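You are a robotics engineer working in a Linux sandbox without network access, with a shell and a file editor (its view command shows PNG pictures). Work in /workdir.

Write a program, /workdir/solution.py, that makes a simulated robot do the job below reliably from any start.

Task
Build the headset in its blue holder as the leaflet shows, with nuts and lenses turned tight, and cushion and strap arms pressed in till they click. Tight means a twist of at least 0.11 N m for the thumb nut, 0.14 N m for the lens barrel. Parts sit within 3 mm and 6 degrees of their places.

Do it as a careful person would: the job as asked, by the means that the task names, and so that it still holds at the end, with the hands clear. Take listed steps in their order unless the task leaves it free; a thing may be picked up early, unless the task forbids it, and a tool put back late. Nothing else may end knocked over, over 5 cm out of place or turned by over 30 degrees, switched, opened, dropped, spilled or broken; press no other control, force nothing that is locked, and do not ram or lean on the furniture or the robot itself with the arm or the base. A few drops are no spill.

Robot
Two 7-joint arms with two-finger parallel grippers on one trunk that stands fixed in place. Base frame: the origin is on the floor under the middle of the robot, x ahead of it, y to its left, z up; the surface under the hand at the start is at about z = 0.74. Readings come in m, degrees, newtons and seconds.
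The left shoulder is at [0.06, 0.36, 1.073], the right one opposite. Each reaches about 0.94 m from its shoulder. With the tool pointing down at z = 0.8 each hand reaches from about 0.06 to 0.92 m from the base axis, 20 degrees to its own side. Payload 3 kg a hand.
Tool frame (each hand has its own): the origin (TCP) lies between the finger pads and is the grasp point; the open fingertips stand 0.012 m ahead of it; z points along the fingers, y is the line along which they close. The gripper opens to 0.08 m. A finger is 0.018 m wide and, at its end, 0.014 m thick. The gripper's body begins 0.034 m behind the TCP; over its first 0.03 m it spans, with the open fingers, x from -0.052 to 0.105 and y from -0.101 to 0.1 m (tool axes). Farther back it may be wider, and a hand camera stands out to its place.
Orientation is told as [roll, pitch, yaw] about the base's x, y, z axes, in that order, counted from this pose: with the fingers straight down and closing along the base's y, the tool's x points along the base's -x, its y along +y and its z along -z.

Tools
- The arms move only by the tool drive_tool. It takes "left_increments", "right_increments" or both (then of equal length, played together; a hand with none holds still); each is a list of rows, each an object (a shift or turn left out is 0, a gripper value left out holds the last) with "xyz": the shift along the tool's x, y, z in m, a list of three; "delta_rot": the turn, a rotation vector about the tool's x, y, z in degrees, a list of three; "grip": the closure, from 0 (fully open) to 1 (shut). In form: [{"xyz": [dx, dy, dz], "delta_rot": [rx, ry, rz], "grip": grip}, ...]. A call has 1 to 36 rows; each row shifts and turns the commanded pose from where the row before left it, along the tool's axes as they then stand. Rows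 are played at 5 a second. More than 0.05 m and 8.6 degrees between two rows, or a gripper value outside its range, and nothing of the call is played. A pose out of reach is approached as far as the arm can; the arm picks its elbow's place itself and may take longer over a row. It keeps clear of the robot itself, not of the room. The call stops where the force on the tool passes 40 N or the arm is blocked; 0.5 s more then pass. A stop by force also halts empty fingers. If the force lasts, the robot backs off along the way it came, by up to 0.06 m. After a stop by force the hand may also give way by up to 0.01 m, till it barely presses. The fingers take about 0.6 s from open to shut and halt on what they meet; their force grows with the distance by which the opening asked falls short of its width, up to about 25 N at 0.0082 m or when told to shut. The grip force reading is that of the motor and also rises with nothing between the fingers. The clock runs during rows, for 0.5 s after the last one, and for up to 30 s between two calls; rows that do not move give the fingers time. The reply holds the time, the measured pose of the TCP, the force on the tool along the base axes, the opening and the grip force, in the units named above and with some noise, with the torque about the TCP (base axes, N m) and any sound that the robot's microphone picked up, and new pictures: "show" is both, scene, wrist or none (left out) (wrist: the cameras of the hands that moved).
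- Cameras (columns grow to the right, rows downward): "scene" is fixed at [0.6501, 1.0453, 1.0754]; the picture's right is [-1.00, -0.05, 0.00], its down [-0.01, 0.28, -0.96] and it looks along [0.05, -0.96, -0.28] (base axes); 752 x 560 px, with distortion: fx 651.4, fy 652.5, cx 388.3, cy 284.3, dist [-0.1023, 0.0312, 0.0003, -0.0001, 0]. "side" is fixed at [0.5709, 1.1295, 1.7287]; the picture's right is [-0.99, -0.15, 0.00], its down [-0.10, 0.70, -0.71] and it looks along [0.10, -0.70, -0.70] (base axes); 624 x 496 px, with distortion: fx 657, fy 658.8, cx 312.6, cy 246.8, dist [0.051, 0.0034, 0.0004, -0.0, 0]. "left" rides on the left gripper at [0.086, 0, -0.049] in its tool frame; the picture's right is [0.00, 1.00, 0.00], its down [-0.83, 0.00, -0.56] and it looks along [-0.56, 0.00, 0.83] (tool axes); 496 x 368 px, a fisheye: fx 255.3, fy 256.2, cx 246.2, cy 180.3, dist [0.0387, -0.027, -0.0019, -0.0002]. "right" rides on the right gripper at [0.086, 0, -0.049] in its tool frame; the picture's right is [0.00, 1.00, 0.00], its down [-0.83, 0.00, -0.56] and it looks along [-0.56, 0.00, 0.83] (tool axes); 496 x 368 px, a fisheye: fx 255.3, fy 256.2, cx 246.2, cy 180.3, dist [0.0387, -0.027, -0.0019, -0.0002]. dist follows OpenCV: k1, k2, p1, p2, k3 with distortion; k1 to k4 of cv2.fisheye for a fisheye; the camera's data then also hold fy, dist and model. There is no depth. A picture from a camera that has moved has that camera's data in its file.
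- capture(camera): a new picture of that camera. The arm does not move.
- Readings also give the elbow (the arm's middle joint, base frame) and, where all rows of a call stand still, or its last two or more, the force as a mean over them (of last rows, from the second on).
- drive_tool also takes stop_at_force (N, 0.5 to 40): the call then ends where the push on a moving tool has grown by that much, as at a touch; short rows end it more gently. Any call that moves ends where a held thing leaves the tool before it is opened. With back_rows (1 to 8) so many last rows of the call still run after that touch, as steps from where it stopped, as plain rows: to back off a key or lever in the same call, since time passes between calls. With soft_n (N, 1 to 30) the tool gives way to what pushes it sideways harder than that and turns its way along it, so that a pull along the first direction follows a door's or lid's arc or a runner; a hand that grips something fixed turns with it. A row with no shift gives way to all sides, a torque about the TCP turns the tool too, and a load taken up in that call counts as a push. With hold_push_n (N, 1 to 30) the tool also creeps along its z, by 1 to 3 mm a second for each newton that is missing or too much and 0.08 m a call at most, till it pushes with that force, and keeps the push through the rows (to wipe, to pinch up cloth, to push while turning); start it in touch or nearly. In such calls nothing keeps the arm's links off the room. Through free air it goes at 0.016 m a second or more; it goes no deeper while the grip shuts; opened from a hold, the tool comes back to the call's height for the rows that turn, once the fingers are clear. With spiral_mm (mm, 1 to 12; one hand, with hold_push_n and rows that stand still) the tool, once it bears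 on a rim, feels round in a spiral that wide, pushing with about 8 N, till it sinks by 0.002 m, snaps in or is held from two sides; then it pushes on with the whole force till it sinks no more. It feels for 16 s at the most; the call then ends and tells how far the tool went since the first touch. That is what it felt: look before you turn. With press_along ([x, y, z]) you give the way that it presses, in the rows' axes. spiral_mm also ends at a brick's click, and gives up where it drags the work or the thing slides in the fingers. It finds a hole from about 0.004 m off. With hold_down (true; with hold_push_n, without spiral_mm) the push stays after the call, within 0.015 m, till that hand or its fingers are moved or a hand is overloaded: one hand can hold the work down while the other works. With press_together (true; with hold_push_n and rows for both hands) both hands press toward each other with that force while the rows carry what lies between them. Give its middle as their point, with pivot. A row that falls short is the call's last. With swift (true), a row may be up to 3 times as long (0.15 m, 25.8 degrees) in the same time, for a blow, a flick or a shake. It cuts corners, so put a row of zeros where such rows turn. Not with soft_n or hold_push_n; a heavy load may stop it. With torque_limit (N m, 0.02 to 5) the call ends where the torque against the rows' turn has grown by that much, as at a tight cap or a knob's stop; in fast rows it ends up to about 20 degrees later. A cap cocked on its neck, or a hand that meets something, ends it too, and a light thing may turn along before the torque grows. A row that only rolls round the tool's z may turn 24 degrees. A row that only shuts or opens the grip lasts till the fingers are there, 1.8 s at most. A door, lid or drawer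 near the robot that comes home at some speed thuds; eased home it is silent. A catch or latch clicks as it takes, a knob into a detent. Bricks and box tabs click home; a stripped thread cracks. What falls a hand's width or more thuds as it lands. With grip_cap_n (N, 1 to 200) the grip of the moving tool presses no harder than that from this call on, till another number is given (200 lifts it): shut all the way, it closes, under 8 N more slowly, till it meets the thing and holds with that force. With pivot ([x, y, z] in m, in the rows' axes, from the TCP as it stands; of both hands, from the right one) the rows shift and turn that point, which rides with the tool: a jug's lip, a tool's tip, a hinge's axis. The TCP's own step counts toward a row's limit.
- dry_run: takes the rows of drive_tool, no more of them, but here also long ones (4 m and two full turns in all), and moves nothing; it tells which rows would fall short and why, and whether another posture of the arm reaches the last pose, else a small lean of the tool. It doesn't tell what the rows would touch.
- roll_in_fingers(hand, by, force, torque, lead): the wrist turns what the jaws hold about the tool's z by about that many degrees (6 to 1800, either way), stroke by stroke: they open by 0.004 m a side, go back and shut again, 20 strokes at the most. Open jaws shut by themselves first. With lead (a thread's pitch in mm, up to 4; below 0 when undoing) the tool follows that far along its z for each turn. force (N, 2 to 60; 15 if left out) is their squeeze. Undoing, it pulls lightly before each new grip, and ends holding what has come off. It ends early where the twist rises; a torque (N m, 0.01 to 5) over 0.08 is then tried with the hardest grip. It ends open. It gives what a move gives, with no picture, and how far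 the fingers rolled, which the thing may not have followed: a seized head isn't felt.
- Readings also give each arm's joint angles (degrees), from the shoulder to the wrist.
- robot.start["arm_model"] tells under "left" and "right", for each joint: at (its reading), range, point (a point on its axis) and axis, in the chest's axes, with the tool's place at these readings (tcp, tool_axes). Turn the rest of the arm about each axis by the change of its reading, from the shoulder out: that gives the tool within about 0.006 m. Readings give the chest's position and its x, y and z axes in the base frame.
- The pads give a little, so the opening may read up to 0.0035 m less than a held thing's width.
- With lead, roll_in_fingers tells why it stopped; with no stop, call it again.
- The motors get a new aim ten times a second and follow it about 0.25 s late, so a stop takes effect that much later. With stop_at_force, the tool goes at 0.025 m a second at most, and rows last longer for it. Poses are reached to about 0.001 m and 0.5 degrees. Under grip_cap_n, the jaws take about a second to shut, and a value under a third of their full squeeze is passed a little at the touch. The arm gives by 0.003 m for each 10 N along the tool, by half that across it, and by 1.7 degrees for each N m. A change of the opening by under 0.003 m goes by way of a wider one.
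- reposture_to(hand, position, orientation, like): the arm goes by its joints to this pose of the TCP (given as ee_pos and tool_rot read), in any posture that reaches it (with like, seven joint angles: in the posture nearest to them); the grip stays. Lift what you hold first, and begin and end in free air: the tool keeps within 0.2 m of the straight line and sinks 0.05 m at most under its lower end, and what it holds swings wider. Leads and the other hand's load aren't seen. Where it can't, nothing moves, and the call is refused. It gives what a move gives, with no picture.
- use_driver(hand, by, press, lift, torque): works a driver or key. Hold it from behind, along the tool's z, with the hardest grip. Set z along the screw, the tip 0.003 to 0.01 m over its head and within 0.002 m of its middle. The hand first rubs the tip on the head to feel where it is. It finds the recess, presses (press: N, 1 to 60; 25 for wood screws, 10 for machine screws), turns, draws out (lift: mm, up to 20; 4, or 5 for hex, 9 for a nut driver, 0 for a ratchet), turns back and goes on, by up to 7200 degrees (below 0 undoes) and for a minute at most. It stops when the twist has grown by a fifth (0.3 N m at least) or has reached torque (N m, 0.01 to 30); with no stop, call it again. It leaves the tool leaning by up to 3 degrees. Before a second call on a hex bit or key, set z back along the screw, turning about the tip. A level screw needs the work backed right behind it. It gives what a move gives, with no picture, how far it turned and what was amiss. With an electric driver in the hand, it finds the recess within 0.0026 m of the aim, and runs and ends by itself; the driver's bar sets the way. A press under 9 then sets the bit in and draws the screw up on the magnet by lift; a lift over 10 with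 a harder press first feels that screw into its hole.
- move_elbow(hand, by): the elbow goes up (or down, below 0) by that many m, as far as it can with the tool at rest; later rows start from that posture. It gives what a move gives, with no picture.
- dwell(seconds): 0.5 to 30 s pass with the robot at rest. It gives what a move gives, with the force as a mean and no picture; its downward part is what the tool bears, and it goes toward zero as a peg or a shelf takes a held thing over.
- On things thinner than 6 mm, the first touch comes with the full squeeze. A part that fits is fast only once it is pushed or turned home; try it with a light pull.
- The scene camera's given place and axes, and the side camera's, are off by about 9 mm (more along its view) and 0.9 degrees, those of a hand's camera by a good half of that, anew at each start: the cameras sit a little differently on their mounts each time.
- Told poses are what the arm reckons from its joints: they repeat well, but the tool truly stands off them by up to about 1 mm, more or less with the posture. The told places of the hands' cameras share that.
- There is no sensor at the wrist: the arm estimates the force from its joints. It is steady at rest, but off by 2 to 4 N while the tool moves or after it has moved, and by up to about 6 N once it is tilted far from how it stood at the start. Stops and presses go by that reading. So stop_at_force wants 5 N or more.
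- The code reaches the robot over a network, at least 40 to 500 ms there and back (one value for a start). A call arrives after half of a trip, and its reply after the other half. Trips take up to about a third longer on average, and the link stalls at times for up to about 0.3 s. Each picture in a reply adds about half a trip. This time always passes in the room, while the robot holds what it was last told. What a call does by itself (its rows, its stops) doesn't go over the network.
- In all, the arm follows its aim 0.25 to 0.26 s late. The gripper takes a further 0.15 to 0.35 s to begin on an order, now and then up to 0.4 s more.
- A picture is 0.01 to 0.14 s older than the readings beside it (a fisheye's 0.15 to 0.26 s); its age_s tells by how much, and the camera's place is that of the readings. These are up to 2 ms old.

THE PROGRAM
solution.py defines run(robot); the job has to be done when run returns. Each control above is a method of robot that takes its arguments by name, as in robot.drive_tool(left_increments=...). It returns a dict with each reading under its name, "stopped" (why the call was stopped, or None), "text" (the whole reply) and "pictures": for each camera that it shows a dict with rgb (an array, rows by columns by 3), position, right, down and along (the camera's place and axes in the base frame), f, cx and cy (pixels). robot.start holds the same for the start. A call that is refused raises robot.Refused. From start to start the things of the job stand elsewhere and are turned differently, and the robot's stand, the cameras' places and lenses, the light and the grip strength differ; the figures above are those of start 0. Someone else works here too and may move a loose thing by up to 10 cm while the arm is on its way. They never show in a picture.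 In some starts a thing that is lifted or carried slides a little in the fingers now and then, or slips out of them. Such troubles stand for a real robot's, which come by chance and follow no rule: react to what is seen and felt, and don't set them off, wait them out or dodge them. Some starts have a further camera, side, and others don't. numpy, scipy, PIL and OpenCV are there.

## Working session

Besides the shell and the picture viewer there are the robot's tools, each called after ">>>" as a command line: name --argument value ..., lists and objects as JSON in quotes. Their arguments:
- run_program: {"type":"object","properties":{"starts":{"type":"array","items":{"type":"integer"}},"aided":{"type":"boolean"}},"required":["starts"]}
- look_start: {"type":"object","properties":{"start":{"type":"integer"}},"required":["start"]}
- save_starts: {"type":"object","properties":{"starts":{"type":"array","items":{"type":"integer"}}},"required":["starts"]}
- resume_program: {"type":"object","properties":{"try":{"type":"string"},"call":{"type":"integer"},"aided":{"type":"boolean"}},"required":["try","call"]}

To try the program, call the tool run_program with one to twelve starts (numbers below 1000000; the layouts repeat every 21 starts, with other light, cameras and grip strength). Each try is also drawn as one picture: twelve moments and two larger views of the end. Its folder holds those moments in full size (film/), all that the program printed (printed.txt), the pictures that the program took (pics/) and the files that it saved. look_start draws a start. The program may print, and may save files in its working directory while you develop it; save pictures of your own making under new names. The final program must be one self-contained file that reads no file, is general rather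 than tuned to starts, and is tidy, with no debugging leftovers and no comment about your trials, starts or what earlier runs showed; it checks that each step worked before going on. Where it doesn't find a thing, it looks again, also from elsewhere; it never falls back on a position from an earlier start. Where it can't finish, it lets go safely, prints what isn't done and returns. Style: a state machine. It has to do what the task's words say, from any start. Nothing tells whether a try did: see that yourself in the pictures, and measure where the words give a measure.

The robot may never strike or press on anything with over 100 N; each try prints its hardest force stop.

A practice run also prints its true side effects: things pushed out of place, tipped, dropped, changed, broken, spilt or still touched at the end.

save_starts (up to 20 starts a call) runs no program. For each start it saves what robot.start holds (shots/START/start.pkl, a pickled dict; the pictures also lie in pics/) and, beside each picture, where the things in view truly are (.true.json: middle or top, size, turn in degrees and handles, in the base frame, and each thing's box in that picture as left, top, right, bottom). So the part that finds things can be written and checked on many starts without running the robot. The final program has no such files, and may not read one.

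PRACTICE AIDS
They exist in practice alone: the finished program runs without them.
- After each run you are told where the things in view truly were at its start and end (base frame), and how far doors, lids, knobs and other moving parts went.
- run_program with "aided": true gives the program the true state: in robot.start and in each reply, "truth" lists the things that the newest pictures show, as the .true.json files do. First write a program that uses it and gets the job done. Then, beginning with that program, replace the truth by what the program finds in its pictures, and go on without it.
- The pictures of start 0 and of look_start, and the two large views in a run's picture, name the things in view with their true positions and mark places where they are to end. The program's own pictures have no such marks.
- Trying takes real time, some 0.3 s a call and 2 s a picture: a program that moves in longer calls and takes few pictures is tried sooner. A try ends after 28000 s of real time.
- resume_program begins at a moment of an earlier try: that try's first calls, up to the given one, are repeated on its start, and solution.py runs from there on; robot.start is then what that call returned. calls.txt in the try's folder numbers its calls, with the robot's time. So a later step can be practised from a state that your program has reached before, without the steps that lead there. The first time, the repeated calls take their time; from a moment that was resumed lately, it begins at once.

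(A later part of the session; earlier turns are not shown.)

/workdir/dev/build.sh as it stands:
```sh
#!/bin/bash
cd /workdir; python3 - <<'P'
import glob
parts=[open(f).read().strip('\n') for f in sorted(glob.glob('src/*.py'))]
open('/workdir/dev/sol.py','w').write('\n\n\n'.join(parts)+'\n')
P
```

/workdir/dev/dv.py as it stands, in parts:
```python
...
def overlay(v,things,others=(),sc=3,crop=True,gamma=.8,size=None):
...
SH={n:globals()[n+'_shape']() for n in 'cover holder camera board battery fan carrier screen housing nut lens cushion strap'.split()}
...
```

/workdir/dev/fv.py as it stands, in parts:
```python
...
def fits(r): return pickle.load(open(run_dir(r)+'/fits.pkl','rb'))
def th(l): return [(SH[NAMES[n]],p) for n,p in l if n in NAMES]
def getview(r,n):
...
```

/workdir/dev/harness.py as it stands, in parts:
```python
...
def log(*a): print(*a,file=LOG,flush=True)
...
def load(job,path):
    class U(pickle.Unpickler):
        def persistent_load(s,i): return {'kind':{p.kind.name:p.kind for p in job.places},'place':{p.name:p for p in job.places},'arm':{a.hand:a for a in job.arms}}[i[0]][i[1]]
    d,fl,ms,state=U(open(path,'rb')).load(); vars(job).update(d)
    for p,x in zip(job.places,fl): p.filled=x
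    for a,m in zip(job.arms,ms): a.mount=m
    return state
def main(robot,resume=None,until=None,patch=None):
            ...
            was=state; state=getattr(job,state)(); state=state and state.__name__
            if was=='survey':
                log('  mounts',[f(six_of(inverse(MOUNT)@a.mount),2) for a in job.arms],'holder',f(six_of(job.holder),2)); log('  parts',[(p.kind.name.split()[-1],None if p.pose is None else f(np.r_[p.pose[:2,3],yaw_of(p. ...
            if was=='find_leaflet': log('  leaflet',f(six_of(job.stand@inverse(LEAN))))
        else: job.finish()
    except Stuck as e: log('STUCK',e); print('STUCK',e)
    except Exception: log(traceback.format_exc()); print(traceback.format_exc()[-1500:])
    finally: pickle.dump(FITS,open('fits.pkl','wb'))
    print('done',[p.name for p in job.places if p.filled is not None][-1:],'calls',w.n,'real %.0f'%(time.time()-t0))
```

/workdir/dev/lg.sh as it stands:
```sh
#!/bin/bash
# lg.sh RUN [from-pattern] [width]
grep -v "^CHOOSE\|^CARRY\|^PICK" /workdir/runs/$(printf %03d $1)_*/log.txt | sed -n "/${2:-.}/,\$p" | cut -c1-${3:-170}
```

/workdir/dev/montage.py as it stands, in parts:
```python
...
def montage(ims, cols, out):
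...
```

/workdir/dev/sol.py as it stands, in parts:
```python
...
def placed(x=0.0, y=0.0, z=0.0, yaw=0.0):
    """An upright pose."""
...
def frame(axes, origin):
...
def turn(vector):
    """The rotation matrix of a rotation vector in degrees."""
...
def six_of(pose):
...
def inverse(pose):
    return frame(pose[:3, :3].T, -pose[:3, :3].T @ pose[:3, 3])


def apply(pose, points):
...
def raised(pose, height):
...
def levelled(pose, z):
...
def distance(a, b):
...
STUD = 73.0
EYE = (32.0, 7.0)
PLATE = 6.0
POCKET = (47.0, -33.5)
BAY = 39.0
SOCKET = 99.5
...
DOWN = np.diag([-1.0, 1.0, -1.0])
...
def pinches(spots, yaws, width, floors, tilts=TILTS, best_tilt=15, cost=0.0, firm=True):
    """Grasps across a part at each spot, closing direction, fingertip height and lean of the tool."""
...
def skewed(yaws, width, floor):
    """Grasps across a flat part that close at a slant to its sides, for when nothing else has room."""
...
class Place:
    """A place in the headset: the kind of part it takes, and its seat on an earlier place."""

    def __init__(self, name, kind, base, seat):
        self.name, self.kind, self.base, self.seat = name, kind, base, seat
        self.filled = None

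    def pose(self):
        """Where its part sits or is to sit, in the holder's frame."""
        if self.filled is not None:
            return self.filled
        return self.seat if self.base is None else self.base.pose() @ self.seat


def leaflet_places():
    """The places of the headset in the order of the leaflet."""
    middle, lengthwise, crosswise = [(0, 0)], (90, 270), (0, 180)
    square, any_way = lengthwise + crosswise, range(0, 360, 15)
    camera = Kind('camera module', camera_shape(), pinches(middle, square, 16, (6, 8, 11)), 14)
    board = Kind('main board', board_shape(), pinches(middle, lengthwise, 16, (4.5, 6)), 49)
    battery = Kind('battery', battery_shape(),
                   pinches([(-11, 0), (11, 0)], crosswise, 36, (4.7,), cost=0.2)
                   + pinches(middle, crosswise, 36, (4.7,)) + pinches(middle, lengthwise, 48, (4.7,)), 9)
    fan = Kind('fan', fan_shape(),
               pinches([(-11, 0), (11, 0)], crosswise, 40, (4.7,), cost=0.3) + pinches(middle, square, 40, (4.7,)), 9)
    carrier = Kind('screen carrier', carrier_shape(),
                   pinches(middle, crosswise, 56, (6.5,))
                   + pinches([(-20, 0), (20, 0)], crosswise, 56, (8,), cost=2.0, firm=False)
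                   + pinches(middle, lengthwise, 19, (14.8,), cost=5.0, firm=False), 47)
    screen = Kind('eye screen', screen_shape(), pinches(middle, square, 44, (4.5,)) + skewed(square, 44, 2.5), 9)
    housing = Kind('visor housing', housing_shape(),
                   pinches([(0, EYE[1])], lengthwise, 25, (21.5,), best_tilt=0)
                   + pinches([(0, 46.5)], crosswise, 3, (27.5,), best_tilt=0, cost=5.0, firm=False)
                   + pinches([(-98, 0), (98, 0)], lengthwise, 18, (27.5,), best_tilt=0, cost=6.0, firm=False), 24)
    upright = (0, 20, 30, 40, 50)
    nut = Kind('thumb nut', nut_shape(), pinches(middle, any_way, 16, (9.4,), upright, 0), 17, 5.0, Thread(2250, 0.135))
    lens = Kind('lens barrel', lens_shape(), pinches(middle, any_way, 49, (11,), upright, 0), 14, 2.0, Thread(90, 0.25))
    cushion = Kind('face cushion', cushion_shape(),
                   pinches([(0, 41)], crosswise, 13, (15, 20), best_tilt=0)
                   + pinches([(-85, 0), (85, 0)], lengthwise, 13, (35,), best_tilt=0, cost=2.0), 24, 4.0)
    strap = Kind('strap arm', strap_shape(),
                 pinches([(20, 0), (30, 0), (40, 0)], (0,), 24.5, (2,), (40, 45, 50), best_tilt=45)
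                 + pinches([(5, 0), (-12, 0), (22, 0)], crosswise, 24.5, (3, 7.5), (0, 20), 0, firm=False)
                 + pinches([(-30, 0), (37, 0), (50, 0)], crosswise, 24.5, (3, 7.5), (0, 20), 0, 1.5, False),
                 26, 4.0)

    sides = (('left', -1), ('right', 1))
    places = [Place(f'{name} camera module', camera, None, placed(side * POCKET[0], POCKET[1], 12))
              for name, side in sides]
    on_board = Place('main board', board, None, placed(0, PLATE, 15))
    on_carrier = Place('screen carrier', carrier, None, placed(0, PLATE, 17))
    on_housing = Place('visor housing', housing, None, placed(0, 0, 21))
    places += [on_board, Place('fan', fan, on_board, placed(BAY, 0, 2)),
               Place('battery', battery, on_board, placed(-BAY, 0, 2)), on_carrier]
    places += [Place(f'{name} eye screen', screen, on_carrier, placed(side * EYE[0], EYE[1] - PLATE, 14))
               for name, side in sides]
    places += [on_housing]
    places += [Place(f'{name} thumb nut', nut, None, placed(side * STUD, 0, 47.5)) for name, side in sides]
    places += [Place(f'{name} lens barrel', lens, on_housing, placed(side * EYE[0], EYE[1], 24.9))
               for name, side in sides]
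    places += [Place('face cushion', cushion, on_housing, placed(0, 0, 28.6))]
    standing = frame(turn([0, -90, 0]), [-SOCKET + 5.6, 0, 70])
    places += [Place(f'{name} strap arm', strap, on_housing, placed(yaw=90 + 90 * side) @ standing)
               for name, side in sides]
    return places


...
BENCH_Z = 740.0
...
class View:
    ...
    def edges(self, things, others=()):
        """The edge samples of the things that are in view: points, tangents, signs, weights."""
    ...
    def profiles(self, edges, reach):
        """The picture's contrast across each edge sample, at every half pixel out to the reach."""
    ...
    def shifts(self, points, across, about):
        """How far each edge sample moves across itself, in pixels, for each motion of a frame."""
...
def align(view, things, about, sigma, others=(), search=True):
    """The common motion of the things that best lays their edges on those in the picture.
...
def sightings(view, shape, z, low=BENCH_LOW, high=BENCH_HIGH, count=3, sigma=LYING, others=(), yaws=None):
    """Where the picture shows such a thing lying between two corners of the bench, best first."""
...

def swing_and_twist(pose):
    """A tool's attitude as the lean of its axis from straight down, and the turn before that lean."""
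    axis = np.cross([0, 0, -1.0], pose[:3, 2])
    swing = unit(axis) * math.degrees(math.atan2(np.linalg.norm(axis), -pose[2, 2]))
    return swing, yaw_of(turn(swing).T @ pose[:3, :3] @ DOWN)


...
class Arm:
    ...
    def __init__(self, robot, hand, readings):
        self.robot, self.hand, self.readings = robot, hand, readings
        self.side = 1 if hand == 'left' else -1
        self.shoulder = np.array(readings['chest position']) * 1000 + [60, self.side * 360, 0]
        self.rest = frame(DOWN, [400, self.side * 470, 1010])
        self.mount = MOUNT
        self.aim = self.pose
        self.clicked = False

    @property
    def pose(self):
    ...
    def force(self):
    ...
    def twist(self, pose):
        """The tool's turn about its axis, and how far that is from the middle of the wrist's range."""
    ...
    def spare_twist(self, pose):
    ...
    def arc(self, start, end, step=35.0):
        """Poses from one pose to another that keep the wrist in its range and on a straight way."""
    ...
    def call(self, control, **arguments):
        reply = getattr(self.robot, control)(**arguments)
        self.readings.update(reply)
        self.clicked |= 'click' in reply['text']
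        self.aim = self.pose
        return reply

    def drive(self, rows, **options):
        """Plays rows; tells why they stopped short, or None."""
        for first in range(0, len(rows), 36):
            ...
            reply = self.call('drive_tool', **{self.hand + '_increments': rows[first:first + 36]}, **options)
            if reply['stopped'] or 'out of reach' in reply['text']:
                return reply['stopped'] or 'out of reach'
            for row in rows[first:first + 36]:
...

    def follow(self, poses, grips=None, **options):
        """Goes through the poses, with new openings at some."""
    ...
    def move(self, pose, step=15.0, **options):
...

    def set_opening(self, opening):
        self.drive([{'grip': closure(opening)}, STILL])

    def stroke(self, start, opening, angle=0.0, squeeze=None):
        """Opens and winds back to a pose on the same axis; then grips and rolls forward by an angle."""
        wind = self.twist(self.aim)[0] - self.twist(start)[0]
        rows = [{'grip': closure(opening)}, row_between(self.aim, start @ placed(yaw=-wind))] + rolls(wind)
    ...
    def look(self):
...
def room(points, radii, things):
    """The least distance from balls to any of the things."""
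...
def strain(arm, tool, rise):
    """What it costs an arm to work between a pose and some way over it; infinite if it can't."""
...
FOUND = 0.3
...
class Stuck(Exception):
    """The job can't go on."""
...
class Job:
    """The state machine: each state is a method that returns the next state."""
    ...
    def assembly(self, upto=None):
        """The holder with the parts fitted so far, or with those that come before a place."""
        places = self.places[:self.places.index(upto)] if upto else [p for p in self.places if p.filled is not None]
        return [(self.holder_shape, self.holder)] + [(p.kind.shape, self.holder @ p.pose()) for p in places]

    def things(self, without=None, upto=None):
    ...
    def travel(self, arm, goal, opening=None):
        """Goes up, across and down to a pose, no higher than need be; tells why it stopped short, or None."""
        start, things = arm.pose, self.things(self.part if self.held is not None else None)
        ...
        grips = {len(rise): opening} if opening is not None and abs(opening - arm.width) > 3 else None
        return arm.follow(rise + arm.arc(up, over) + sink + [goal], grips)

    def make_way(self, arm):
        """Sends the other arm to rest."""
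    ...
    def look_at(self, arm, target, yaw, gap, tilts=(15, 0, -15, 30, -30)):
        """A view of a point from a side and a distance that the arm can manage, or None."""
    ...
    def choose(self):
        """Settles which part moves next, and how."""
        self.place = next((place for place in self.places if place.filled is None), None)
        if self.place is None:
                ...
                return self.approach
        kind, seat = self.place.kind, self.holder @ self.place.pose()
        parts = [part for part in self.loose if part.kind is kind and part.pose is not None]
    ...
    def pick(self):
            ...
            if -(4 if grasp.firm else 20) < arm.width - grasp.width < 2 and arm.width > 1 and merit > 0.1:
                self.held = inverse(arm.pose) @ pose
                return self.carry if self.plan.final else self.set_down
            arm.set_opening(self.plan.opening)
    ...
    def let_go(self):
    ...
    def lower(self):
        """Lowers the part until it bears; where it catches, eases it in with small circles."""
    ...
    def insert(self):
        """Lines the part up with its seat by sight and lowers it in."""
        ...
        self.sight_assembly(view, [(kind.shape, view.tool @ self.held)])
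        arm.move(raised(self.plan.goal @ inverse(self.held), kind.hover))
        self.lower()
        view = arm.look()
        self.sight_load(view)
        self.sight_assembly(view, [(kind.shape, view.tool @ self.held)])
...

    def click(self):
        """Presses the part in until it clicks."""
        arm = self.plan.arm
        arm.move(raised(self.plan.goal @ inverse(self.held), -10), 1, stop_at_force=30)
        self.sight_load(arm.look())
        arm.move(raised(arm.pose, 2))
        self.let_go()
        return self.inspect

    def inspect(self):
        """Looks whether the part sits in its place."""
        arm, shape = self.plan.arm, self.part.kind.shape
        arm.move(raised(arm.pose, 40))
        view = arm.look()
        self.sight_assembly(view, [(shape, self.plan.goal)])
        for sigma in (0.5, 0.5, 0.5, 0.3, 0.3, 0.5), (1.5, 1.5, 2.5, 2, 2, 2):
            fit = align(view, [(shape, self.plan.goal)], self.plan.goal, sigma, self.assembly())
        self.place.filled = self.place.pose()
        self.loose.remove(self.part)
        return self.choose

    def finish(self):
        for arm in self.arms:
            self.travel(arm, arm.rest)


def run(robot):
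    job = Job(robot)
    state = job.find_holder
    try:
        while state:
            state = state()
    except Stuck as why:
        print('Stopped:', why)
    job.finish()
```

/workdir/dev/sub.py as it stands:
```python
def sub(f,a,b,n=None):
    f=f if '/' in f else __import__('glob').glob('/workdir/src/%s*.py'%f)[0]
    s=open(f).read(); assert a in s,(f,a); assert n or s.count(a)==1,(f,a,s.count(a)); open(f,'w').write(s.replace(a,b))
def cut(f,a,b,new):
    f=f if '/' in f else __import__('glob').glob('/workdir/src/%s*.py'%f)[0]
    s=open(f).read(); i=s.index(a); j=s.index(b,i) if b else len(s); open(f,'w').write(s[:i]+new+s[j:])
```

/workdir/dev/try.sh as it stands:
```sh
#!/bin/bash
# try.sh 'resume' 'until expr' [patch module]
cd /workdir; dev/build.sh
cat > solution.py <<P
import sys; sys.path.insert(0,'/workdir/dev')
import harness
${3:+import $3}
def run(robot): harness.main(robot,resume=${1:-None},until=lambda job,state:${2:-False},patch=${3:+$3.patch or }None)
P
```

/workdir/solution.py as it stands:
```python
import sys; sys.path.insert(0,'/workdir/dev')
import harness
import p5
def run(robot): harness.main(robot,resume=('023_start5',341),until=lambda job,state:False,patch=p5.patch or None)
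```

```bash
cd /workdir; dev/lg.sh 24 . 250
```

```text
resumed ('023_start5', 341) click
CLICK @341
  #342 840s R 17r saf=34 [762.2 -83.9 833.0] pg[0.08 2.22 -2.77 0.60 0.05 0.37] w13.7 F [-5.1 -4.2 25.4] Tz 0.30 q7 26 heard: snap
      TRUE face cushion [0.76, 0.001, 0.818] yaw -89.0 tilt 0 [0.791, 0.845]
  #344 842s R 6r  [760.9 -84.5 833.1] pg[0.83 0.89 -2.97 0.20 -0.15 0.17] w13.7 F [2.2 0.5 -1.2] Tz 0.14 q7 26 
  #345 843s R 2r  [759.9 -84.1 834.1] [-0.3 -0.3 0.9] w18.7 F [-1.4 -0.7 0.8] Tz -0.05 q7 26 
  #346 845s R 4r  [759.7 -83.8 871.1] [-0.3 -0.3 0.9] w18.7 F [0.0 -0.9 0.1] Tz 0.08 q7 25 
      TRUE face cushion [0.76, 0.001, 0.818] yaw -90.0 tilt 0 [0.791, 0.845]
  #348 848s R 14r  [790.3 -16.4 863.1] [-0.1 0.0 71.9] w0.0 F [-0.2 0.4 1.0] Tz 0.02 q7 -43 right hand out of reach, approached as far as the arm can: row 10 (row 10: the arm is stretched; short by 0.005 m and 4.0 degrees)
  #349 849s R 2r  [790.2 -16.4 863.3] [-0.1 0.0 71.8] w0.0 F [-0.7 -0.2 1.2] Tz 0.07 q7 -43 
  #350 850s R 23r saf=8 [790.0 -14.7 858.1] [-0.2 0.1 74.4] w0.0 F [-0.7 -0.8 0.6] Tz -0.14 q7 -46 right hand out of reach, approached as far as the arm can: row 4 (row 4: the arm is stretched; short by 0.003 m and 1.0 degrees)
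touch [16.35 29.64 56.5 ]
  #351 854s R 15r saf=28 [790.1 -14.9 844.3] [-0.3 0.1 74.4] w0.0 F [-1.8 -2.4 0.1] Tz 0.17 q7 -46 
      TRUE face cushion [0.76, 0.001, 0.818] yaw -90.0 tilt 0 [0.791, 0.845]
  #353 855s R 4r  [790.2 -14.3 845.6] [-0.4 0.0 75.4] w0.0 F [-2.1 -0.4 1.0] Tz 0.07 q7 -47 right hand out of reach, approached as far as the arm can: row 1 (row 1: the arm is stretched; short by 0.008 m and 4.0 degrees)
      TRUE face cushion [0.76, 0.001, 0.818] yaw -90.0 tilt 0 [0.791, 0.845]
  #355 857s R 5r  [759.8 -38.9 869.4] [-0.1 0.1 90.4] w67.8 F [0.5 0.3 0.6] Tz 0.10 q7 -61 
  #356 858s R 2r  [759.8 -38.8 869.3] [0.0 0.1 90.4] w67.8 F [-1.0 0.1 0.9] Tz 0.19 q7 -61 
  #357 862s R 20r saf=8 [759.8 -38.4 843.2] [0.0 0.1 90.4] w67.8 F [-1.8 0.3 2.4] Tz 0.19 q7 -61 STOP 16 force
touch [39.81 -0.74 41.6 ]
  #358 866s R 15r saf=28 [760.5 -38.1 843.2] [-0.1 0.2 90.4] w67.9 F [-6.5 -1.8 24.4] Tz 0.23 q7 -61 
      TRUE face cushion [0.76, 0.001, 0.818] yaw -90.0 tilt 0 [0.791, 0.845]
  #360 867s R 4r  [760.8 -39.1 869.9] [0.3 -0.2 90.4] w67.8 F [0.4 0.4 0.5] Tz 0.10 q7 -62 
      TRUE face cushion [0.76, 0.001, 0.818] yaw -90.0 tilt 0 [0.791, 0.845]
  #362 869s R 5r  [759.6 41.4 869.1] [0.0 0.0 90.4] w67.8 F [0.1 -0.8 -0.2] Tz 0.10 q7 -58 
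  #363 870s R 2r  [759.7 41.3 869.3] [0.0 0.0 90.4] w67.8 F [-0.3 -1.3 -0.3] Tz 0.01 q7 -58 
  #364 874s R 20r saf=8 [760.3 41.1 843.6] [-0.1 0.0 90.3] w67.8 F [0.5 -0.9 0.1] Tz 0.13 q7 -58 STOP 17 force
touch [-39.68   0.38  42.  ]
  #365 878s R 15r saf=28 [760.8 40.9 843.2] [-0.1 -0.5 90.3] w67.7 F [-7.0 -3.9 21.3] Tz 0.17 q7 -59 
      TRUE face cushion [0.761, 0.001, 0.818] yaw -90.0 tilt 0 [0.791, 0.845]
  #367 880s R 4r  [759.3 41.0 869.2] [-0.1 0.0 90.3] w67.8 F [0.0 0.1 -0.5] Tz 0.23 q7 -58 
      TRUE face cushion [0.761, 0.001, 0.818] yaw -90.0 tilt 0 [0.791, 0.845]
  #369 882s R 8r  [760.7 1.7 866.4] [-0.1 0.1 52.7] w79.8 F [-1.6 1.0 0.4] Tz 0.07 q7 -24 
  #370 883s R 2r  [760.6 1.7 866.3] [-0.1 0.1 52.7] w79.8 F [-1.0 1.6 0.1] Tz 0.15 q7 -24 
  #371 887s R 20r saf=8 [760.8 1.9 840.6] [-0.1 0.1 52.7] w79.8 F [-0.4 -0.2 1.4] Tz -0.05 q7 -24 STOP 16 force
touch [-0.48  0.57 39.  ]
  #372 891s R 15r saf=28 [760.8 2.1 840.5] [0.0 -0.3 52.7] w79.7 F [-4.5 -3.0 21.1] Tz -0.03 q7 -24 
      TRUE face cushion [0.761, 0.001, 0.818] yaw -90.0 tilt 0 [0.791, 0.845]
  #374 892s R 4r  [759.7 0.8 866.6] [0.0 -0.1 52.2] w79.8 F [-2.9 -1.5 -0.8] Tz 0.00 q7 -23 
      TRUE face cushion [0.761, 0.001, 0.818] yaw -90.0 tilt 0 [0.791, 0.845]
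STUCK test
```

```bash
cd /workdir; sed -i "s/self.clicked |= 'click' in reply\['text'\]/self.clicked |= 'snap' in reply['text'] or 'click' in reply['text']/" src/50_arm.py
sed -i 's/placed(0, 0, 28.6))/placed(0, 0, 29.7))/' src/35_parts.py
cat > dev/p5.py <<'P'
from sol import *
def patch(job,log):
    def click(job):
        arm=job.plan.arm; g=job.plan.goal
        job.let_go(); arm.move(raised(arm.pose,40))
        for u,v,yaw,w,z in ((0,0,-38,80,39),(85,0,0,0,54),(-85,0,0,0,54)):
            T=g@placed(u,v,z+12,yaw)@frame(DOWN,[0,0,0])
            if u<0: job.make_way(job.arms[0]); arm=job.arms[0]
            T=min((T,T@placed(yaw=180)),key=lambda T:-arm.spare_twist(T))
            job.travel(arm,raised(T,20),w); arm.set_opening(w)
            arm.move(raised(T,-8),2,stop_at_force=6); log('touch',(inverse(g)@arm.pose)[:3,3]-[0,0,12])
            for i in range(7): 
                arm.move(raised(arm.aim,-3),1.5)
                if arm.force[2]>30: break
            arm.move(raised(T,30)); arm.look()
        Job.click=lambda job:(_ for _ in ()).throw(Stuck('click'))
        job.plan=job.plan._replace(arm=arm)
        return job.inspect
    Job.click=click
P
dev/try.sh "('023_start5',341)" "state=='click' and 'strap' in job.place.name" p5
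```

```text
(no output)
```

>>> resume_program --try "023_start5" --call 341 --aided true

```text
start 5: the program ran to its end; ended at 925 s after 52 calls; force stops 0; side effects: hs arm1 is still touched; picture: runs/025_start5/film.png
truly, at the start (base frame, m): main board middle [0.792, 0.453, 0.746], turned 154.0 degrees; flat battery middle [0.647, 0.131, 0.745], turned -57.0 degrees; cooling fan middle [0.699, 0.288, 0.745], turned 75.0 degrees; screen carrier middle [0.823, 0.218, 0.749], turned -84.0 degrees; visor housing middle [0.848, -0.279, 0.757], turned -86.0 degrees; camera module middle [0.581, -0.024, 0.748], turned 126.0 degrees; eye screen middle [0.582, 0.456, 0.745], turned 6.0 degrees; camera module middle [0.603, 0.253, 0.748], turned -8.0 degrees; eye screen middle [0.926, 0.264, 0.745], turned -59.0 degrees; thumb nut middle [0.836, -0.14, 0.748], turned -37.0 degrees; lens barrel middle [0.584, -0.13, 0.751], turned -61.0 degrees; strap arm middle [0.578, 0.095, 0.745], turned 99.0 degrees; thumb nut middle [0.678, -0.453, 0.748], turned -76.0 degrees; lens barrel middle [0.581, -0.288, 0.751], turned -120.0 degrees; strap arm middle [0.665, 0.006, 0.745], turned -109.0 degrees; face cushion middle [0.703, -0.251, 0.767], turned -78.0 degrees
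truly, at the end (base frame, m): visor housing middle [0.761, 0.001, 0.779], turned -90.0 degrees; thumb nut middle [0.761, -0.072, 0.796], turned -81.0 degrees; lens barrel middle [0.768, 0.033, 0.797], turned -179.0 degrees; strap arm middle [0.578, 0.095, 0.745], turned 99.0 degrees; thumb nut middle [0.761, 0.074, 0.796], turned 154.0 degrees; lens barrel middle [0.768, -0.031, 0.797], turned -73.0 degrees; strap arm middle [0.761, 0.101, 0.833], turned -90.0 degrees; face cushion middle [0.761, 0.001, 0.818], turned -90.0 degrees; front cover middle [0.761, 0.001, 0.775], turned -90.0 degrees; leaflet middle [1.024, -0.035, 0.873], turned -90.0 degrees
Traceback (most recent call last):
  File "/workdir/dev/harness.py", line 76, in main
    was=state; state=getattr(job,state)(); state=state and state.__name__
                     ~~~~~~~^^^^^^^^^^^
AttributeError: 'Job' object has no attribute '<lambda>'

done ['face cushion'] calls 393 real 75
```

```bash
cd /workdir; dev/lg.sh 25 . 200
```

```text
resumed ('023_start5', 341) click
CLICK @341
  #342 838s R 2r  [760.7 -84.3 836.5] [0.0 -0.2 0.6] w18.7 F [0.3 -0.5 1.2] Tz 0.17 q7 26 
  #343 839s R 4r  [760.4 -84.5 873.3] [0.0 -0.2 0.6] w18.7 F [1.3 -0.9 0.4] Tz 0.20 q7 25 
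  #344 841s R 9r  [759.5 0.8 856.9] [-0.1 0.2 52.5] w79.8 F [-0.5 0.2 -0.5] Tz 0.20 q7 -19 
  #345 842s R 2r  [759.6 0.8 857.0] [-0.1 0.2 52.4] w79.8 F [-0.7 -0.2 -0.8] Tz 0.17 q7 -19 
  #346 845s R 15r saf=6 [759.8 1.5 840.8] [-0.1 0.3 52.4] w79.8 F [-0.4 -0.1 1.8] Tz 0.18 q7 -19 heard: snap | STOP 11 force
touch [-0.09 -0.43 39.2 ]
  #347 846s R 3r  [760.0 1.7 840.7] [0.0 0.2 52.5] w79.8 F [-2.0 -1.9 5.4] Tz 0.20 q7 -19 
  #348 848s R 3r  [760.2 1.8 840.6] [0.0 0.1 52.5] w79.8 F [-3.0 -3.0 11.4] Tz 0.21 q7 -19 
  #349 849s R 3r  [760.2 1.8 840.6] [0.0 -0.1 52.5] w79.8 F [-5.4 -2.5 15.9] Tz 0.19 q7 -19 
  #350 850s R 3r  [760.2 1.7 840.6] [0.0 -0.2 52.5] w79.9 F [-8.0 -3.9 20.7] Tz 0.10 q7 -19 
  #351 852s R 3r  [761.0 2.1 840.6] [-0.1 -0.3 52.4] w79.8 F [-7.1 -5.5 24.7] Tz 0.15 q7 -19 
  #352 853s R 3r  [761.0 2.1 840.5] [-0.1 -0.3 52.4] w79.8 F [-9.1 -6.1 28.3] Tz 0.14 q7 -19 
  #353 854s R 3r  [761.1 2.1 840.5] [0.0 -0.3 52.5] w79.8 F [-11.9 -8.3 32.7] Tz 0.19 q7 -19 
  #354 856s R 5r  [760.0 1.3 870.5] [0.0 -0.1 52.4] w79.8 F [0.5 0.0 0.2] Tz 0.22 q7 -19 
      TRUE face cushion [0.76, 0.001, 0.818] yaw -89.0 tilt 0 [0.791, 0.845]
  #356 858s R 8r  [760.8 -83.8 875.8] [-0.1 0.0 90.5] w0.0 F [-0.6 0.5 0.5] Tz 0.25 q7 -59 
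  #357 859s R 2r  [760.8 -83.8 875.7] [-0.1 0.0 90.5] w0.0 F [-1.2 0.4 0.7] Tz 0.20 q7 -59 
  #358 862s R 16r saf=6 [760.7 -83.6 857.3] [-0.1 0.0 90.5] w0.0 F [-1.8 -0.8 3.0] Tz 0.22 q7 -59 STOP 12 force
touch [85.02 -0.19 55.7 ]
  #359 864s R 3r  [760.5 -83.8 857.2] [-0.1 0.0 90.5] w0.0 F [-3.3 -0.4 7.4] Tz 0.14 q7 -59 
  #360 865s R 3r  [760.7 -83.8 857.1] [-0.1 0.0 90.5] w0.0 F [-4.9 -1.6 12.8] Tz 0.17 q7 -59 
  #361 866s R 3r  [761.1 -83.6 857.1] [-0.2 0.0 90.6] w0.0 F [-5.4 -0.1 17.7] Tz 0.10 q7 -59 
  #362 867s R 3r  [761.1 -83.7 857.0] [-0.2 -0.1 90.6] w0.0 F [-7.2 0.7 22.6] Tz 0.10 q7 -59 
  #363 868s R 3r  [761.2 -83.7 857.0] [-0.2 -0.1 90.6] w0.0 F [-8.9 -1.3 27.9] Tz 0.10 q7 -59 
  #364 870s R 3r  [761.2 -83.6 857.0] [-0.3 -0.1 90.6] w0.0 F [-11.3 -2.9 32.2] Tz 0.06 q7 -59 
  #365 872s R 5r  [761.1 -83.7 885.6] [-0.1 0.0 90.5] w0.0 F [0.8 -0.4 -0.6] Tz 0.13 q7 -59 
      TRUE face cushion [0.761, 0.001, 0.818] yaw -89.0 tilt 0 [0.791, 0.845]
  #367 876s R 18r  [400.3 -471.0 1009.6] [0.1 -0.1 -0.2] w0.0 F [-0.5 0.6 0.3] Tz -0.03 q7 -22 
  #368 880s L 18r  [759.8 86.4 875.4] [0.0 -0.1 -89.4] w0.0 F [0.2 -0.5 0.5] Tz -0.08 q7 -60 
  #369 881s L 2r  [759.7 86.4 875.3] [0.0 -0.1 -89.3] w0.0 F [0.2 -0.5 0.8] Tz -0.04 q7 -59 
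  #370 884s L 15r saf=6 [759.7 86.5 857.4] [-0.1 -0.1 -89.8] w0.0 F [-0.7 -0.5 0.7] Tz 0.07 q7 -60 STOP 12 force
touch [-85.08   0.13  55.8 ]
  #371 886s L 3r  [759.8 86.6 857.3] [0.0 -0.2 -89.8] w0.0 F [-3.4 0.1 5.5] Tz 0.03 q7 -60 
  #372 887s L 3r  [760.0 86.5 857.3] [0.0 -0.2 -89.9] w0.0 F [-4.4 0.9 10.4] Tz 0.02 q7 -60 
  #373 888s L 3r  [760.3 86.4 857.2] [0.0 -0.2 -90.0] w0.0 F [-6.8 2.1 15.2] Tz -0.07 q7 -60 
  #374 890s L 3r  [760.7 86.4 857.2] [0.2 -0.3 -90.0] w0.0 F [-6.6 1.5 19.5] Tz -0.05 q7 -60 
  #375 891s L 3r  [760.7 86.4 857.1] [0.2 -0.3 -90.0] w0.0 F [-9.0 2.7 24.6] Tz -0.06 q7 -60 
  #376 892s L 3r  [760.8 86.4 857.1] [0.2 -0.3 -90.0] w0.0 F [-11.6 3.9 29.8] Tz -0.05 q7 -60 
  #377 893s L 3r  [760.8 86.3 857.1] [0.2 -0.3 -90.0] w0.0 F [-13.8 5.0 34.7] Tz -0.03 q7 -60 
  #378 895s L 5r  [759.9 86.8 885.1] [-0.1 -0.1 -89.3] w0.0 F [-0.9 -0.4 -0.4] Tz 0.01 q7 -60 
      TRUE face cushion [0.761, 0.001, 0.818] yaw -90.0 tilt 0 [0.791, 0.845]
INSPECT @379
  #380 897s L 4r  [759.8 86.9 925.1] [-0.1 -0.1 -89.3] w0.0 F [1.2 -2.7 -0.4] Tz 0.08 q7 -60 
      TRUE face cushion [0.761, 0.001, 0.818] yaw -90.0 tilt 0 [0.791, 0.845]
     fit p381 visor housing sup 0.43 n411 [0.22 0.52 -0.14 -0.00 0.01 -0.28]
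     fit p381 face cushion sup 0.57 n167 [0.29 0.40 0.27 -0.04 0.25 0.24]
     fit p381 face cushion sup 0.58 n166 [-0.06 0.64 -0.17 0.17 0.69 0.42]
APPROACH @381 left strap arm <- strap arm left tilt 45 final cost 0.5 open 38.5 [630.4 200.2 180.0]
  #382 904s L 24r  [588.5 200.0 801.2] [0.2 44.9 -179.8] w38.0 F [1.1 -0.1 0.4] Tz 0.09 q7 -21 
      TRUE strap arm [0.63, 0.201, 0.745] yaw 180.0 tilt 90 [0.74, 0.751]
     fit p383 strap arm sup 0.60 n131 [-0.28 -0.70 -0.12 0.00 -0.00 0.05]
  #384 906s L 3r  [589.0 200.6 778.4] [0.2 44.9 -179.8] w38.0 F [1.2 0.4 1.3] Tz 0.13 q7 -19 
  #385 908s L 7r saf=8.0 [589.3 200.8 756.8] [-0.4 45.1 179.7] w38.0 F [1.5 1.6 2.1] Tz -0.01 q7 -18 
  #386 909s L 2r  [589.3 200.7 756.8] [-0.4 45.2 179.7] w24.5 F [1.7 1.3 1.9] Tz -0.01 q7 -18 
      TRUE strap arm [0.63, 0.201, 0.746] yaw -103.0 tilt 90 [0.74, 0.751]
     fit p387 strap arm sup 0.57 n109 [-0.33 0.22 -0.04 0.00 -0.00 -0.04]
  #388 918s L 36r  [760.3 112.8 939.9] pg[-0.79 0.08 67.20 0.22 -0.10 0.03] w24.5 F [-0.2 0.6 -1.2] Tz -0.25 q7 -86 
  #389 919s L 4r  [760.4 113.1 906.3] pg[-1.09 0.21 33.60 0.22 -0.10 0.13] w24.5 F [-0.2 1.1 -2.2] Tz 0.11 q7 -88 
INSERT @389
      TRUE strap arm [0.761, 0.102, 0.865] yaw -90.0 tilt 0 [0.806, 0.925]
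     fit p390 strap arm sup 0.51 n109 [0.10 0.05 0.00 0.15 -0.12 0.01]
     fit p390 strap arm sup 0.57 n109 [0.41 0.00 0.02 0.17 -0.66 -0.01]
     fit p390 visor housing sup 0.45 n294 [0.09 0.57 0.33 -0.01 0.00 0.14]
  #391 921s L 2r  [759.9 112.0 898.7] pg[-0.11 -0.79 25.95 -0.06 0.07 -0.03] w24.5 F [-0.3 2.1 -1.4] Tz 0.19 q7 -88 
  #392 924s L 15r saf=8.0 [760.8 111.8 873.2] pg[0.17 0.15 0.47 0.01 -0.03 -0.06] w24.5 F [-0.6 1.7 1.4] Tz 0.05 q7 -89 heard: snap | STOP 15 force
      TRUE strap arm [0.761, 0.101, 0.833] yaw -90.0 tilt 0 [0.773, 0.892]
     fit p393 strap arm sup 0.60 n90 [0.01 -0.04 0.25 0.05 -0.17 0.00]
     fit p393 strap arm sup 0.71 n90 [0.27 -0.09 0.19 0.09 -1.26 -0.03]
     fit p393 visor housing sup 0.32 n168 [-0.03 0.07 -0.20 -0.00 -0.01 -0.02]
<LAMBDA> @393
Traceback (most recent call last):
  File "/workdir/dev/harness.py", line 76, in main
    was=state; state=getattr(job,state)(); state=state and state.__name__
                     ~~~~~~~^^^^^^^^^^^
AttributeError: 'Job' object has no attribute '<lambda>'
```

```bash
cd /workdir; python3 dev/fv.py 23 3 312 2>&1 | tail -3; cp v/a.png v/b.png; python3 dev/fv.py 25 3 393 2>&1 | tail -3; python3 - <<'P'
import cv2,numpy as np
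a,b=cv2.imread('/workdir/v/b.png'),cv2.imread('/workdir/v/a.png'); w=max(a.shape[1],b.shape[1])
cv2.imwrite('/workdir/v/a.png',np.vstack([np.pad(x,((0,0),(0,w-x.shape[1]),(0,0))) for x in (a,b)]))
P
```

```text
(no output)
```

View /workdir/v/a.png

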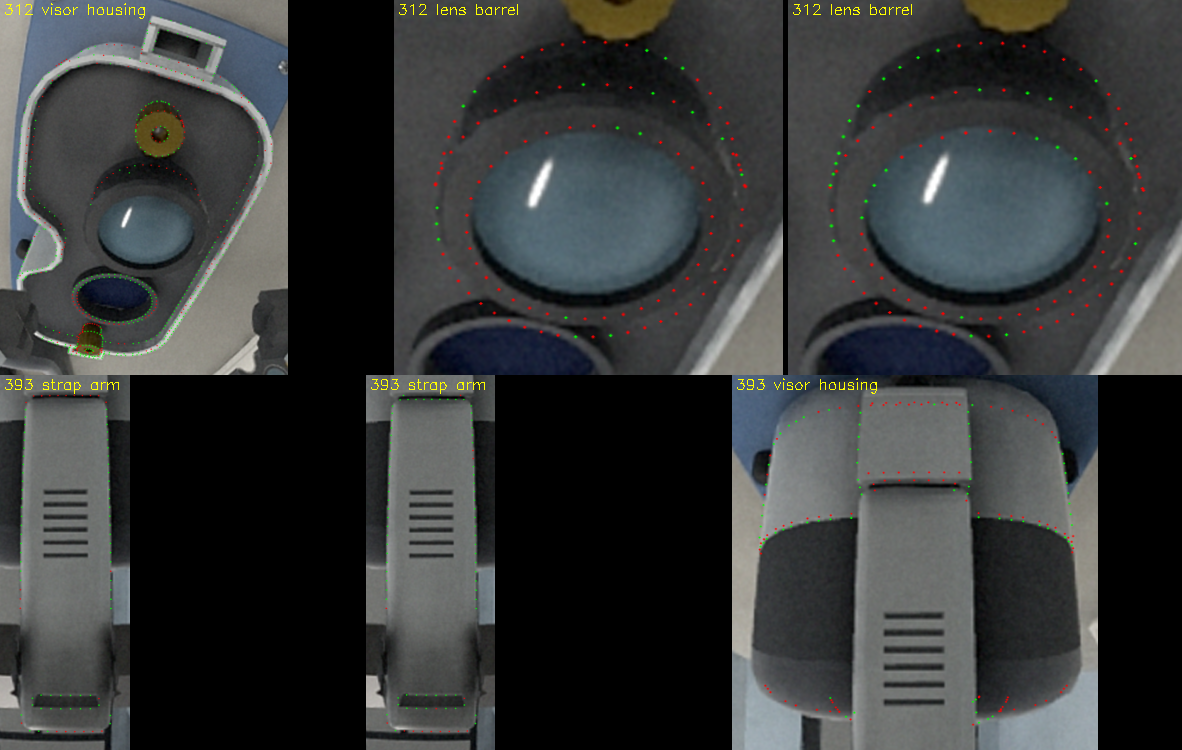

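```bash
cd /workdir; cat > dev/t24.py <<'P'
from fv import *
F=fits(23)
for n in (312,330):
    v=getview(23,n); f=[f for f in F if f[0]==n]
    H=f[0][4][0][1]; g=f[1][4][0][1]; print('housing',six_of(H),'lens',six_of(g),six_of(inverse(H)@g))
    for sg in ((1,1,1,.1,.1,.01),(2,2,2,.1,.1,.01),(3,3,3,.1,.1,.01)):
        r=align(v,[(SH['lens'],g)],g,sg,th(f[1][5])); print(r.support,six_of(r.change@g))
P
python3 dev/t24.py
```

```text
housing [761.     0.81 760.75   0.01  -0.01 -89.6 ] lens [768.02  33.85 786.27  -0.01   0.01 -29.61] [-32.98   7.25  25.52  -0.02   0.01  60.  ]
0.15452997511353936 [769.73  33.49 787.2   -0.01   0.02 -29.61]
0.15966420693778255 [770.27  33.38 787.56  -0.     0.02 -29.61]
0.17501541229786277 [771.11  35.5  787.11  -0.01   0.01 -29.61]
housing [759.76   1.47 760.82   0.    -0.   -89.57] lens [767.01 -30.59 785.75   0.02  -0.01 135.43] [  32.11    7.01   24.93   -0.03   -0.01 -135.  ]
0.4310863484229754 [767.01 -30.55 785.69   0.02  -0.02 135.43]
0.4289240039341994 [767.01 -30.53 785.67   0.02  -0.02 135.43]
0.4268177309209352 [767.01 -30.49 785.63   0.02  -0.02 135.43]
```

```bash
cd /workdir; cat > dev/t24.py <<'P'
from fv import *
F=fits(23)
n=312
v=getview(23,n); f=[f for f in F if f[0]==n]
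H=f[0][4][0][1]; g=H@placed(-32,7,24.9); ims=[overlay(v,[(SH['lens'],g)],size=(500,500),gamma=.6)]
for s in (False,True):
    r=align(v,[(SH['lens'],g)],g,(1,1,1,.1,.1,.01),th(f[1][5]),search=s); print(r.support,six_of(inverse(g)@r.change@g)); ims.append(overlay(v,[(SH['lens'],r.change@g)],size=(500,500),gamma=.6))
montage(ims,3,'/workdir/v/a.png')
P
python3 dev/t24.py
```

```text
0.4939989259155975 [-0.65 -0.16 -0.04  0.   -0.01 -0.  ]
0.49337193292490417 [-0.65 -0.16 -0.04  0.   -0.01 -0.  ]
```

View /workdir/v/a.png

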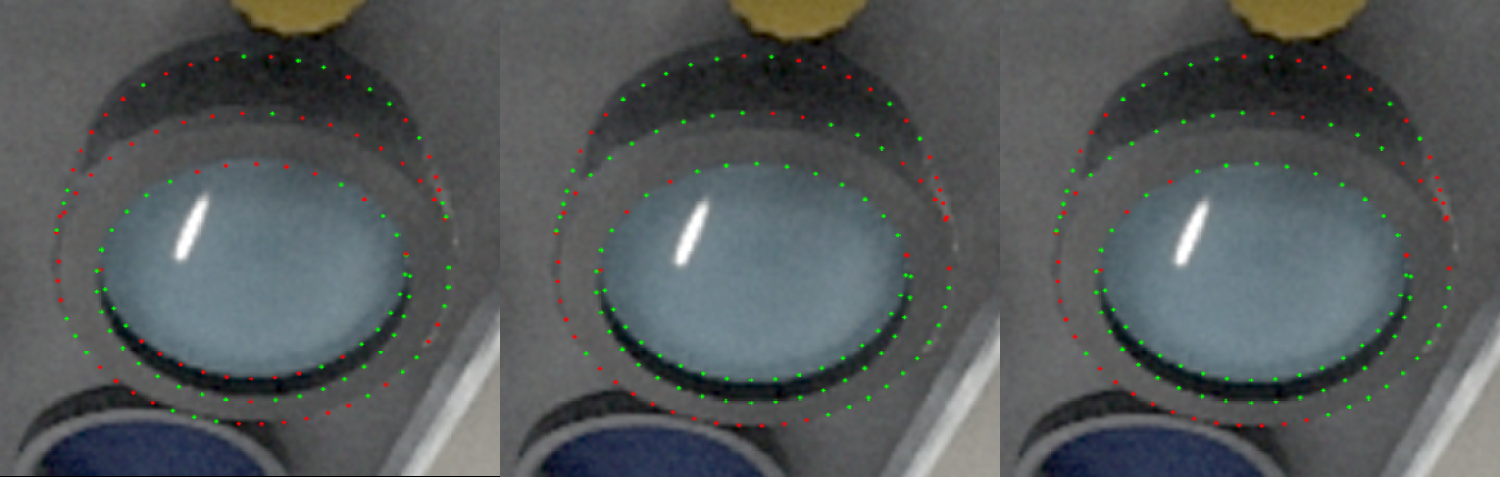

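```bash
cd /workdir; cat > dev/t24.py <<'P'
from fv import *
import time
F=fits(23)
n=312
v=getview(23,n); f=[f for f in F if f[0]==n]
H=f[0][4][0][1]; t=H@placed(-32.65,6.84,24.9); g=f[1][4][0][1]
true=np.r_[(inverse(g)@t)[:3,3],0,0,0]; print(true)
now=v.edges([(SH['lens'],g)],th(f[1][5])); across,_,st=v.profiles(now,20); rates=v.shifts(now[:,:3],across,g)
for s in (1,2):
  sigma=np.array((s,s,s,.1,.1,.01))
  step=math.sqrt(np.mean(np.sum((rates*sigma)**2,1)))
  for blur in (.5*step,.25*step,1):
    strength=ndimage.gaussian_filter1d(st**2,blur,axis=1)
    tries=np.r_[true[None],GUESSES*sigma]; cells=np.clip(np.rint(2*tries@rates.T).astype(int)+40,0,80)
    merit=strength[np.arange(len(now)),cells]@now[:,7]/now[:,7].sum(); m=merit-0.002*np.sum((tries/sigma)**2,1); k=1+m[1:].argmax()
    print(s,'step %.1f blur %.1f'%(step,blur),'true',merit[0],m[0],'best',merit[k],tries[k],'median',np.median(merit))
t0=time.time(); align(v,[(SH['lens'],g)],g,(1,1,1,.1,.1,.01),th(f[1][5])); print(time.time()-t0)
t0=time.time(); align(v,th(f[0][4]),H,(1,1,1,.1,.1,.01),th(f[0][5])); print(time.time()-t0)
P
python3 dev/t24.py
```

```text
[-0.19 -0.53 -0.64  0.    0.    0.  ]
1 step 2.3 blur 1.2 true 0.13964345895731684 0.13819595149467595 best 0.28880838774689155 [ 0.39 -0.76 -2.75 -0.17  0.05  0.  ] median 0.1748253771679307
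1 step 2.3 blur 0.6 true 0.13078650360339739 0.1293389961407565 best 0.30112193229731327 [ 0.39 -0.76 -2.75 -0.17  0.05  0.  ] median 0.17518570727617278
1 step 2.3 blur 1.0 true 0.13693143388910523 0.13548392642646434 best 0.2926545919447934 [ 0.39 -0.76 -2.75 -0.17  0.05  0.  ] median 0.17498870805012695
2 step 4.6 blur 2.3 true 0.16158448296809474 0.16122260610243452 best 0.2770273408255297 [ 1.7  -1.68 -4.71  0.08  0.14  0.01] median 0.1567976042356936
2 step 4.6 blur 1.2 true 0.13963381671449474 0.13927193984883451 best 0.2972087092055276 [ 1.   -0.99 -4.22 -0.02 -0.06  0.  ] median 0.15721349177529279
2 step 4.6 blur 1.0 true 0.13693143388910523 0.136569557023445 best 0.300942838490797 [ 1.   -0.99 -4.22 -0.02 -0.06  0.  ] median 0.157261887283778
0.029232263565063477
0.07062101364135742
```

```bash
cd /workdir; python3 - <<'P'
import sys; sys.path.insert(0,'dev')
from sub import *
sub('10','''    return frame(pose[:3, :3].T, -pose[:3, :3].T @ pose[:3, 3])''','''    return np.linalg.inv(pose)''')
sub('35','''    """A place in the headset: the kind of part it takes, and its seat on an earlier place."""

    def __init__(self, name, kind, base, seat):
        self.name, self.kind, self.base, self.seat = name, kind, base, seat
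        self.filled = None

    def pose(self):
        """Where its part sits or is to sit, in the holder's frame."""
        if self.filled is not None:
            return self.filled
        return self.seat if self.base is None else self.base.pose() @ self.seat
''','''    """A place in the headset: the kind of part it takes, and its seat in the headset's frame.

    presses are the ways to set the fingertips on a part that has to click home there.
    """

    def __init__(self, name, kind, seat, presses=()):
        self.name, self.kind, self.seat, self.presses = name, kind, seat, presses
        self.filled = False
''')
cut('35',"    sides = (('left', -1)",None,'''    sides = (('left', -1), ('right', 1))
    standing = frame(turn([0, -90, 0]), [-SOCKET + 5.6, 0, 91.5])
    return [
        *(Place(f'{name} camera module', camera, placed(side * POCKET[0], POCKET[1], 12)) for name, side in sides),
        Place('main board', board, placed(0, PLATE, 15)),
        Place('fan', fan, placed(BAY, PLATE, 17)),
        Place('battery', battery, placed(-BAY, PLATE, 17)),
        Place('screen carrier', carrier, placed(0, PLATE, 17)),
        *(Place(f'{name} eye screen', screen, placed(side * EYE[0], EYE[1], 31)) for name, side in sides),
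        Place('visor housing', housing, placed(0, 0, 21)),
        *(Place(f'{name} thumb nut', nut, placed(side * STUD, 0, 47.5)) for name, side in sides),
        *(Place(f'{name} lens barrel', lens, placed(side * EYE[0], EYE[1], 45.9)) for name, side in sides),
        Place('face cushion', cushion, placed(0, 0, 50.7), pinches(middle, (38, 142, 218, 322), 80, (89,), (0, 10, 20), 0)),
        *(Place(f'{name} strap arm', strap, placed(yaw=90 + 90 * side) @ standing,
                pinches([(side * SOCKET, 0)], square, 0, (150,), (0, 10, 20), 0)) for name, side in sides)]
''')
sub('35',"24, 4.0)","24, 1.2)")
sub('35',"26, 4.0)","26, 1.5)")
sub('35',"pinches(middle, square, 16, (6, 8, 11)), 14)","pinches(middle, square, 16, (6, 8, 11)) + skewed(square, 16, 6), 14)")
sub('35',"+ pinches(middle, lengthwise, 48, (4.7,)), 9)","+ pinches(middle, lengthwise, 48, (4.7,))\n                   + skewed(crosswise, 36, 2.5), 9)")
sub('35',"cost=0.3) + pinches(middle, square, 40, (4.7,)), 9)","cost=0.3) + pinches(middle, square, 40, (4.7,))\n               + skewed(square, 40, 2.5), 9)")
s=open('src/70_job.py').read()
s=s.replace('p.filled is not None','p.filled').replace('place.filled is None','not place.filled').replace('p.pose()','p.seat').replace('place.pose()','place.seat').replace('self.place.filled = self.place.seat','self.place.filled = True')
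open('src/70_job.py','w').write(s)
sub('50','''def swing_and_twist(''','''class Dropped(Exception):
    """The part has left the fingers."""


class Blocked(Exception):
    """An arm did not get where it was sent."""


def swing_and_twist(''')
sub('50','''        self.clicked = False
''','''        self.clicked = False
        self.load_width = None
''')
sub('50','''            if reply['stopped'] or 'out of reach' in reply['text']:
''','''            if self.load_width is not None and (self.width < self.load_width - 7 or 'left the' in str(reply['stopped'])):
                self.load_width = None
                raise Dropped()
            if reply['stopped'] or 'out of reach' in reply['text']:
''')
sub('50','''    def set_opening(self, opening):
''','''    def set_opening(self, opening):
        self.load_width = None
''')
sub('50','''        wind = self.twist(self.aim)[0]''','''        self.load_width = None
        wind = self.twist(self.aim)[0]''')
sub('70','''        return arm.follow(rise + arm.arc(up, over) + sink + [goal], grips)
''','''        if arm.follow(rise + arm.arc(up, over) + sink + [goal], grips) and distance(arm.pose, goal) > 8:
            raise Blocked()
''')
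sub('70','"""Goes up, across and down to a pose, no higher than need be; tells why it stopped short, or None."""','"""Goes up, across and down to a pose, no higher than need be."""')
sub('70','''                self.held = inverse(arm.pose) @ pose
''','''                self.held, arm.load_width = inverse(arm.pose) @ pose, arm.width
''')
sub('70','''        arm.move(raised(self.plan.goal @ inverse(self.held), kind.hover))
        self.lower()
''','''        arm.move(raised(self.plan.goal @ inverse(self.held), kind.hover))
        arm.clicked = False
        self.lower()
''')
cut('70','    def click(self):','    def inspect(self):','''    def click(self):
        """Presses the part in until it clicks."""
        arm = self.plan.arm
        if not arm.clicked:
            resting = arm.aim
            arm.move(raised(resting, -8), 2)
            arm.move(resting, 4)
        self.let_go()
        return self.inspect if arm.clicked else self.press

    def press(self):
        """Presses on the part from above with the fingertips."""
        arm = self.plan.arm
        arm.move(raised(arm.pose, 40))
        self.part.pose = self.plan.goal
        ways = [(strain(arm, self.holder @ way.pose, 25) + way.cost + (arm is not self.plan.arm), arm, way)
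                for arm in self.arms for way in self.place.presses]
        _, arm, way = min(ways, key=lambda option: option[0])
        tool = self.holder @ way.pose
        self.plan = self.plan._replace(arm=arm)
        self.make_way(arm)
        self.travel(arm, raised(tool, 20), way.width)
        arm.set_opening(way.width)
        arm.move(raised(tool, -14), 2, stop_at_force=25)
        if not arm.clicked:
            raise Stuck('no click')
        return self.inspect

    def recover(self):
        """Looks for a part that has slipped out of the fingers."""
        arm, part = self.plan.arm, self.part
        was, self.held, part.pose = arm.pose @ self.held, None, None
        arm.move(raised(arm.pose, 30))
        view = self.look_at(arm, [*was[:2, 3], BENCH_Z], arm.twist(arm.pose)[0], 220) or arm.look()
        for merit, pose in sightings(view, part.kind.shape, BENCH_Z, was[:2, 3] - 130, was[:2, 3] + 130):
            if merit > FOUND and room(apply(pose, [(0, 0, 3)]), np.zeros(1), self.things()) > 3:
                part.pose = levelled(pose, BENCH_Z)
                return self.choose
        raise Stuck('lost')

''')
sub('dev/harness.py','''            was=state; state=getattr(job,state)(); state=state and state.__name__
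''','''            was=state
            try: state=getattr(job,state)()
            except Dropped: log('DROPPED'); state=job.recover
            state=state and state.__name__
''')
sub('dev/harness.py',"if p.filled is not None][-1:]","if p.filled][-1:]")
sub('dev/harness.py',"p.filled=x","p.filled=x is not None and x is not False")
P
dev/try.sh None False; python3 -c "
import sys; sys.path.insert(0,'dev')
import sol; print(len(sol.leaflet_places()))"
```

```text
16
```

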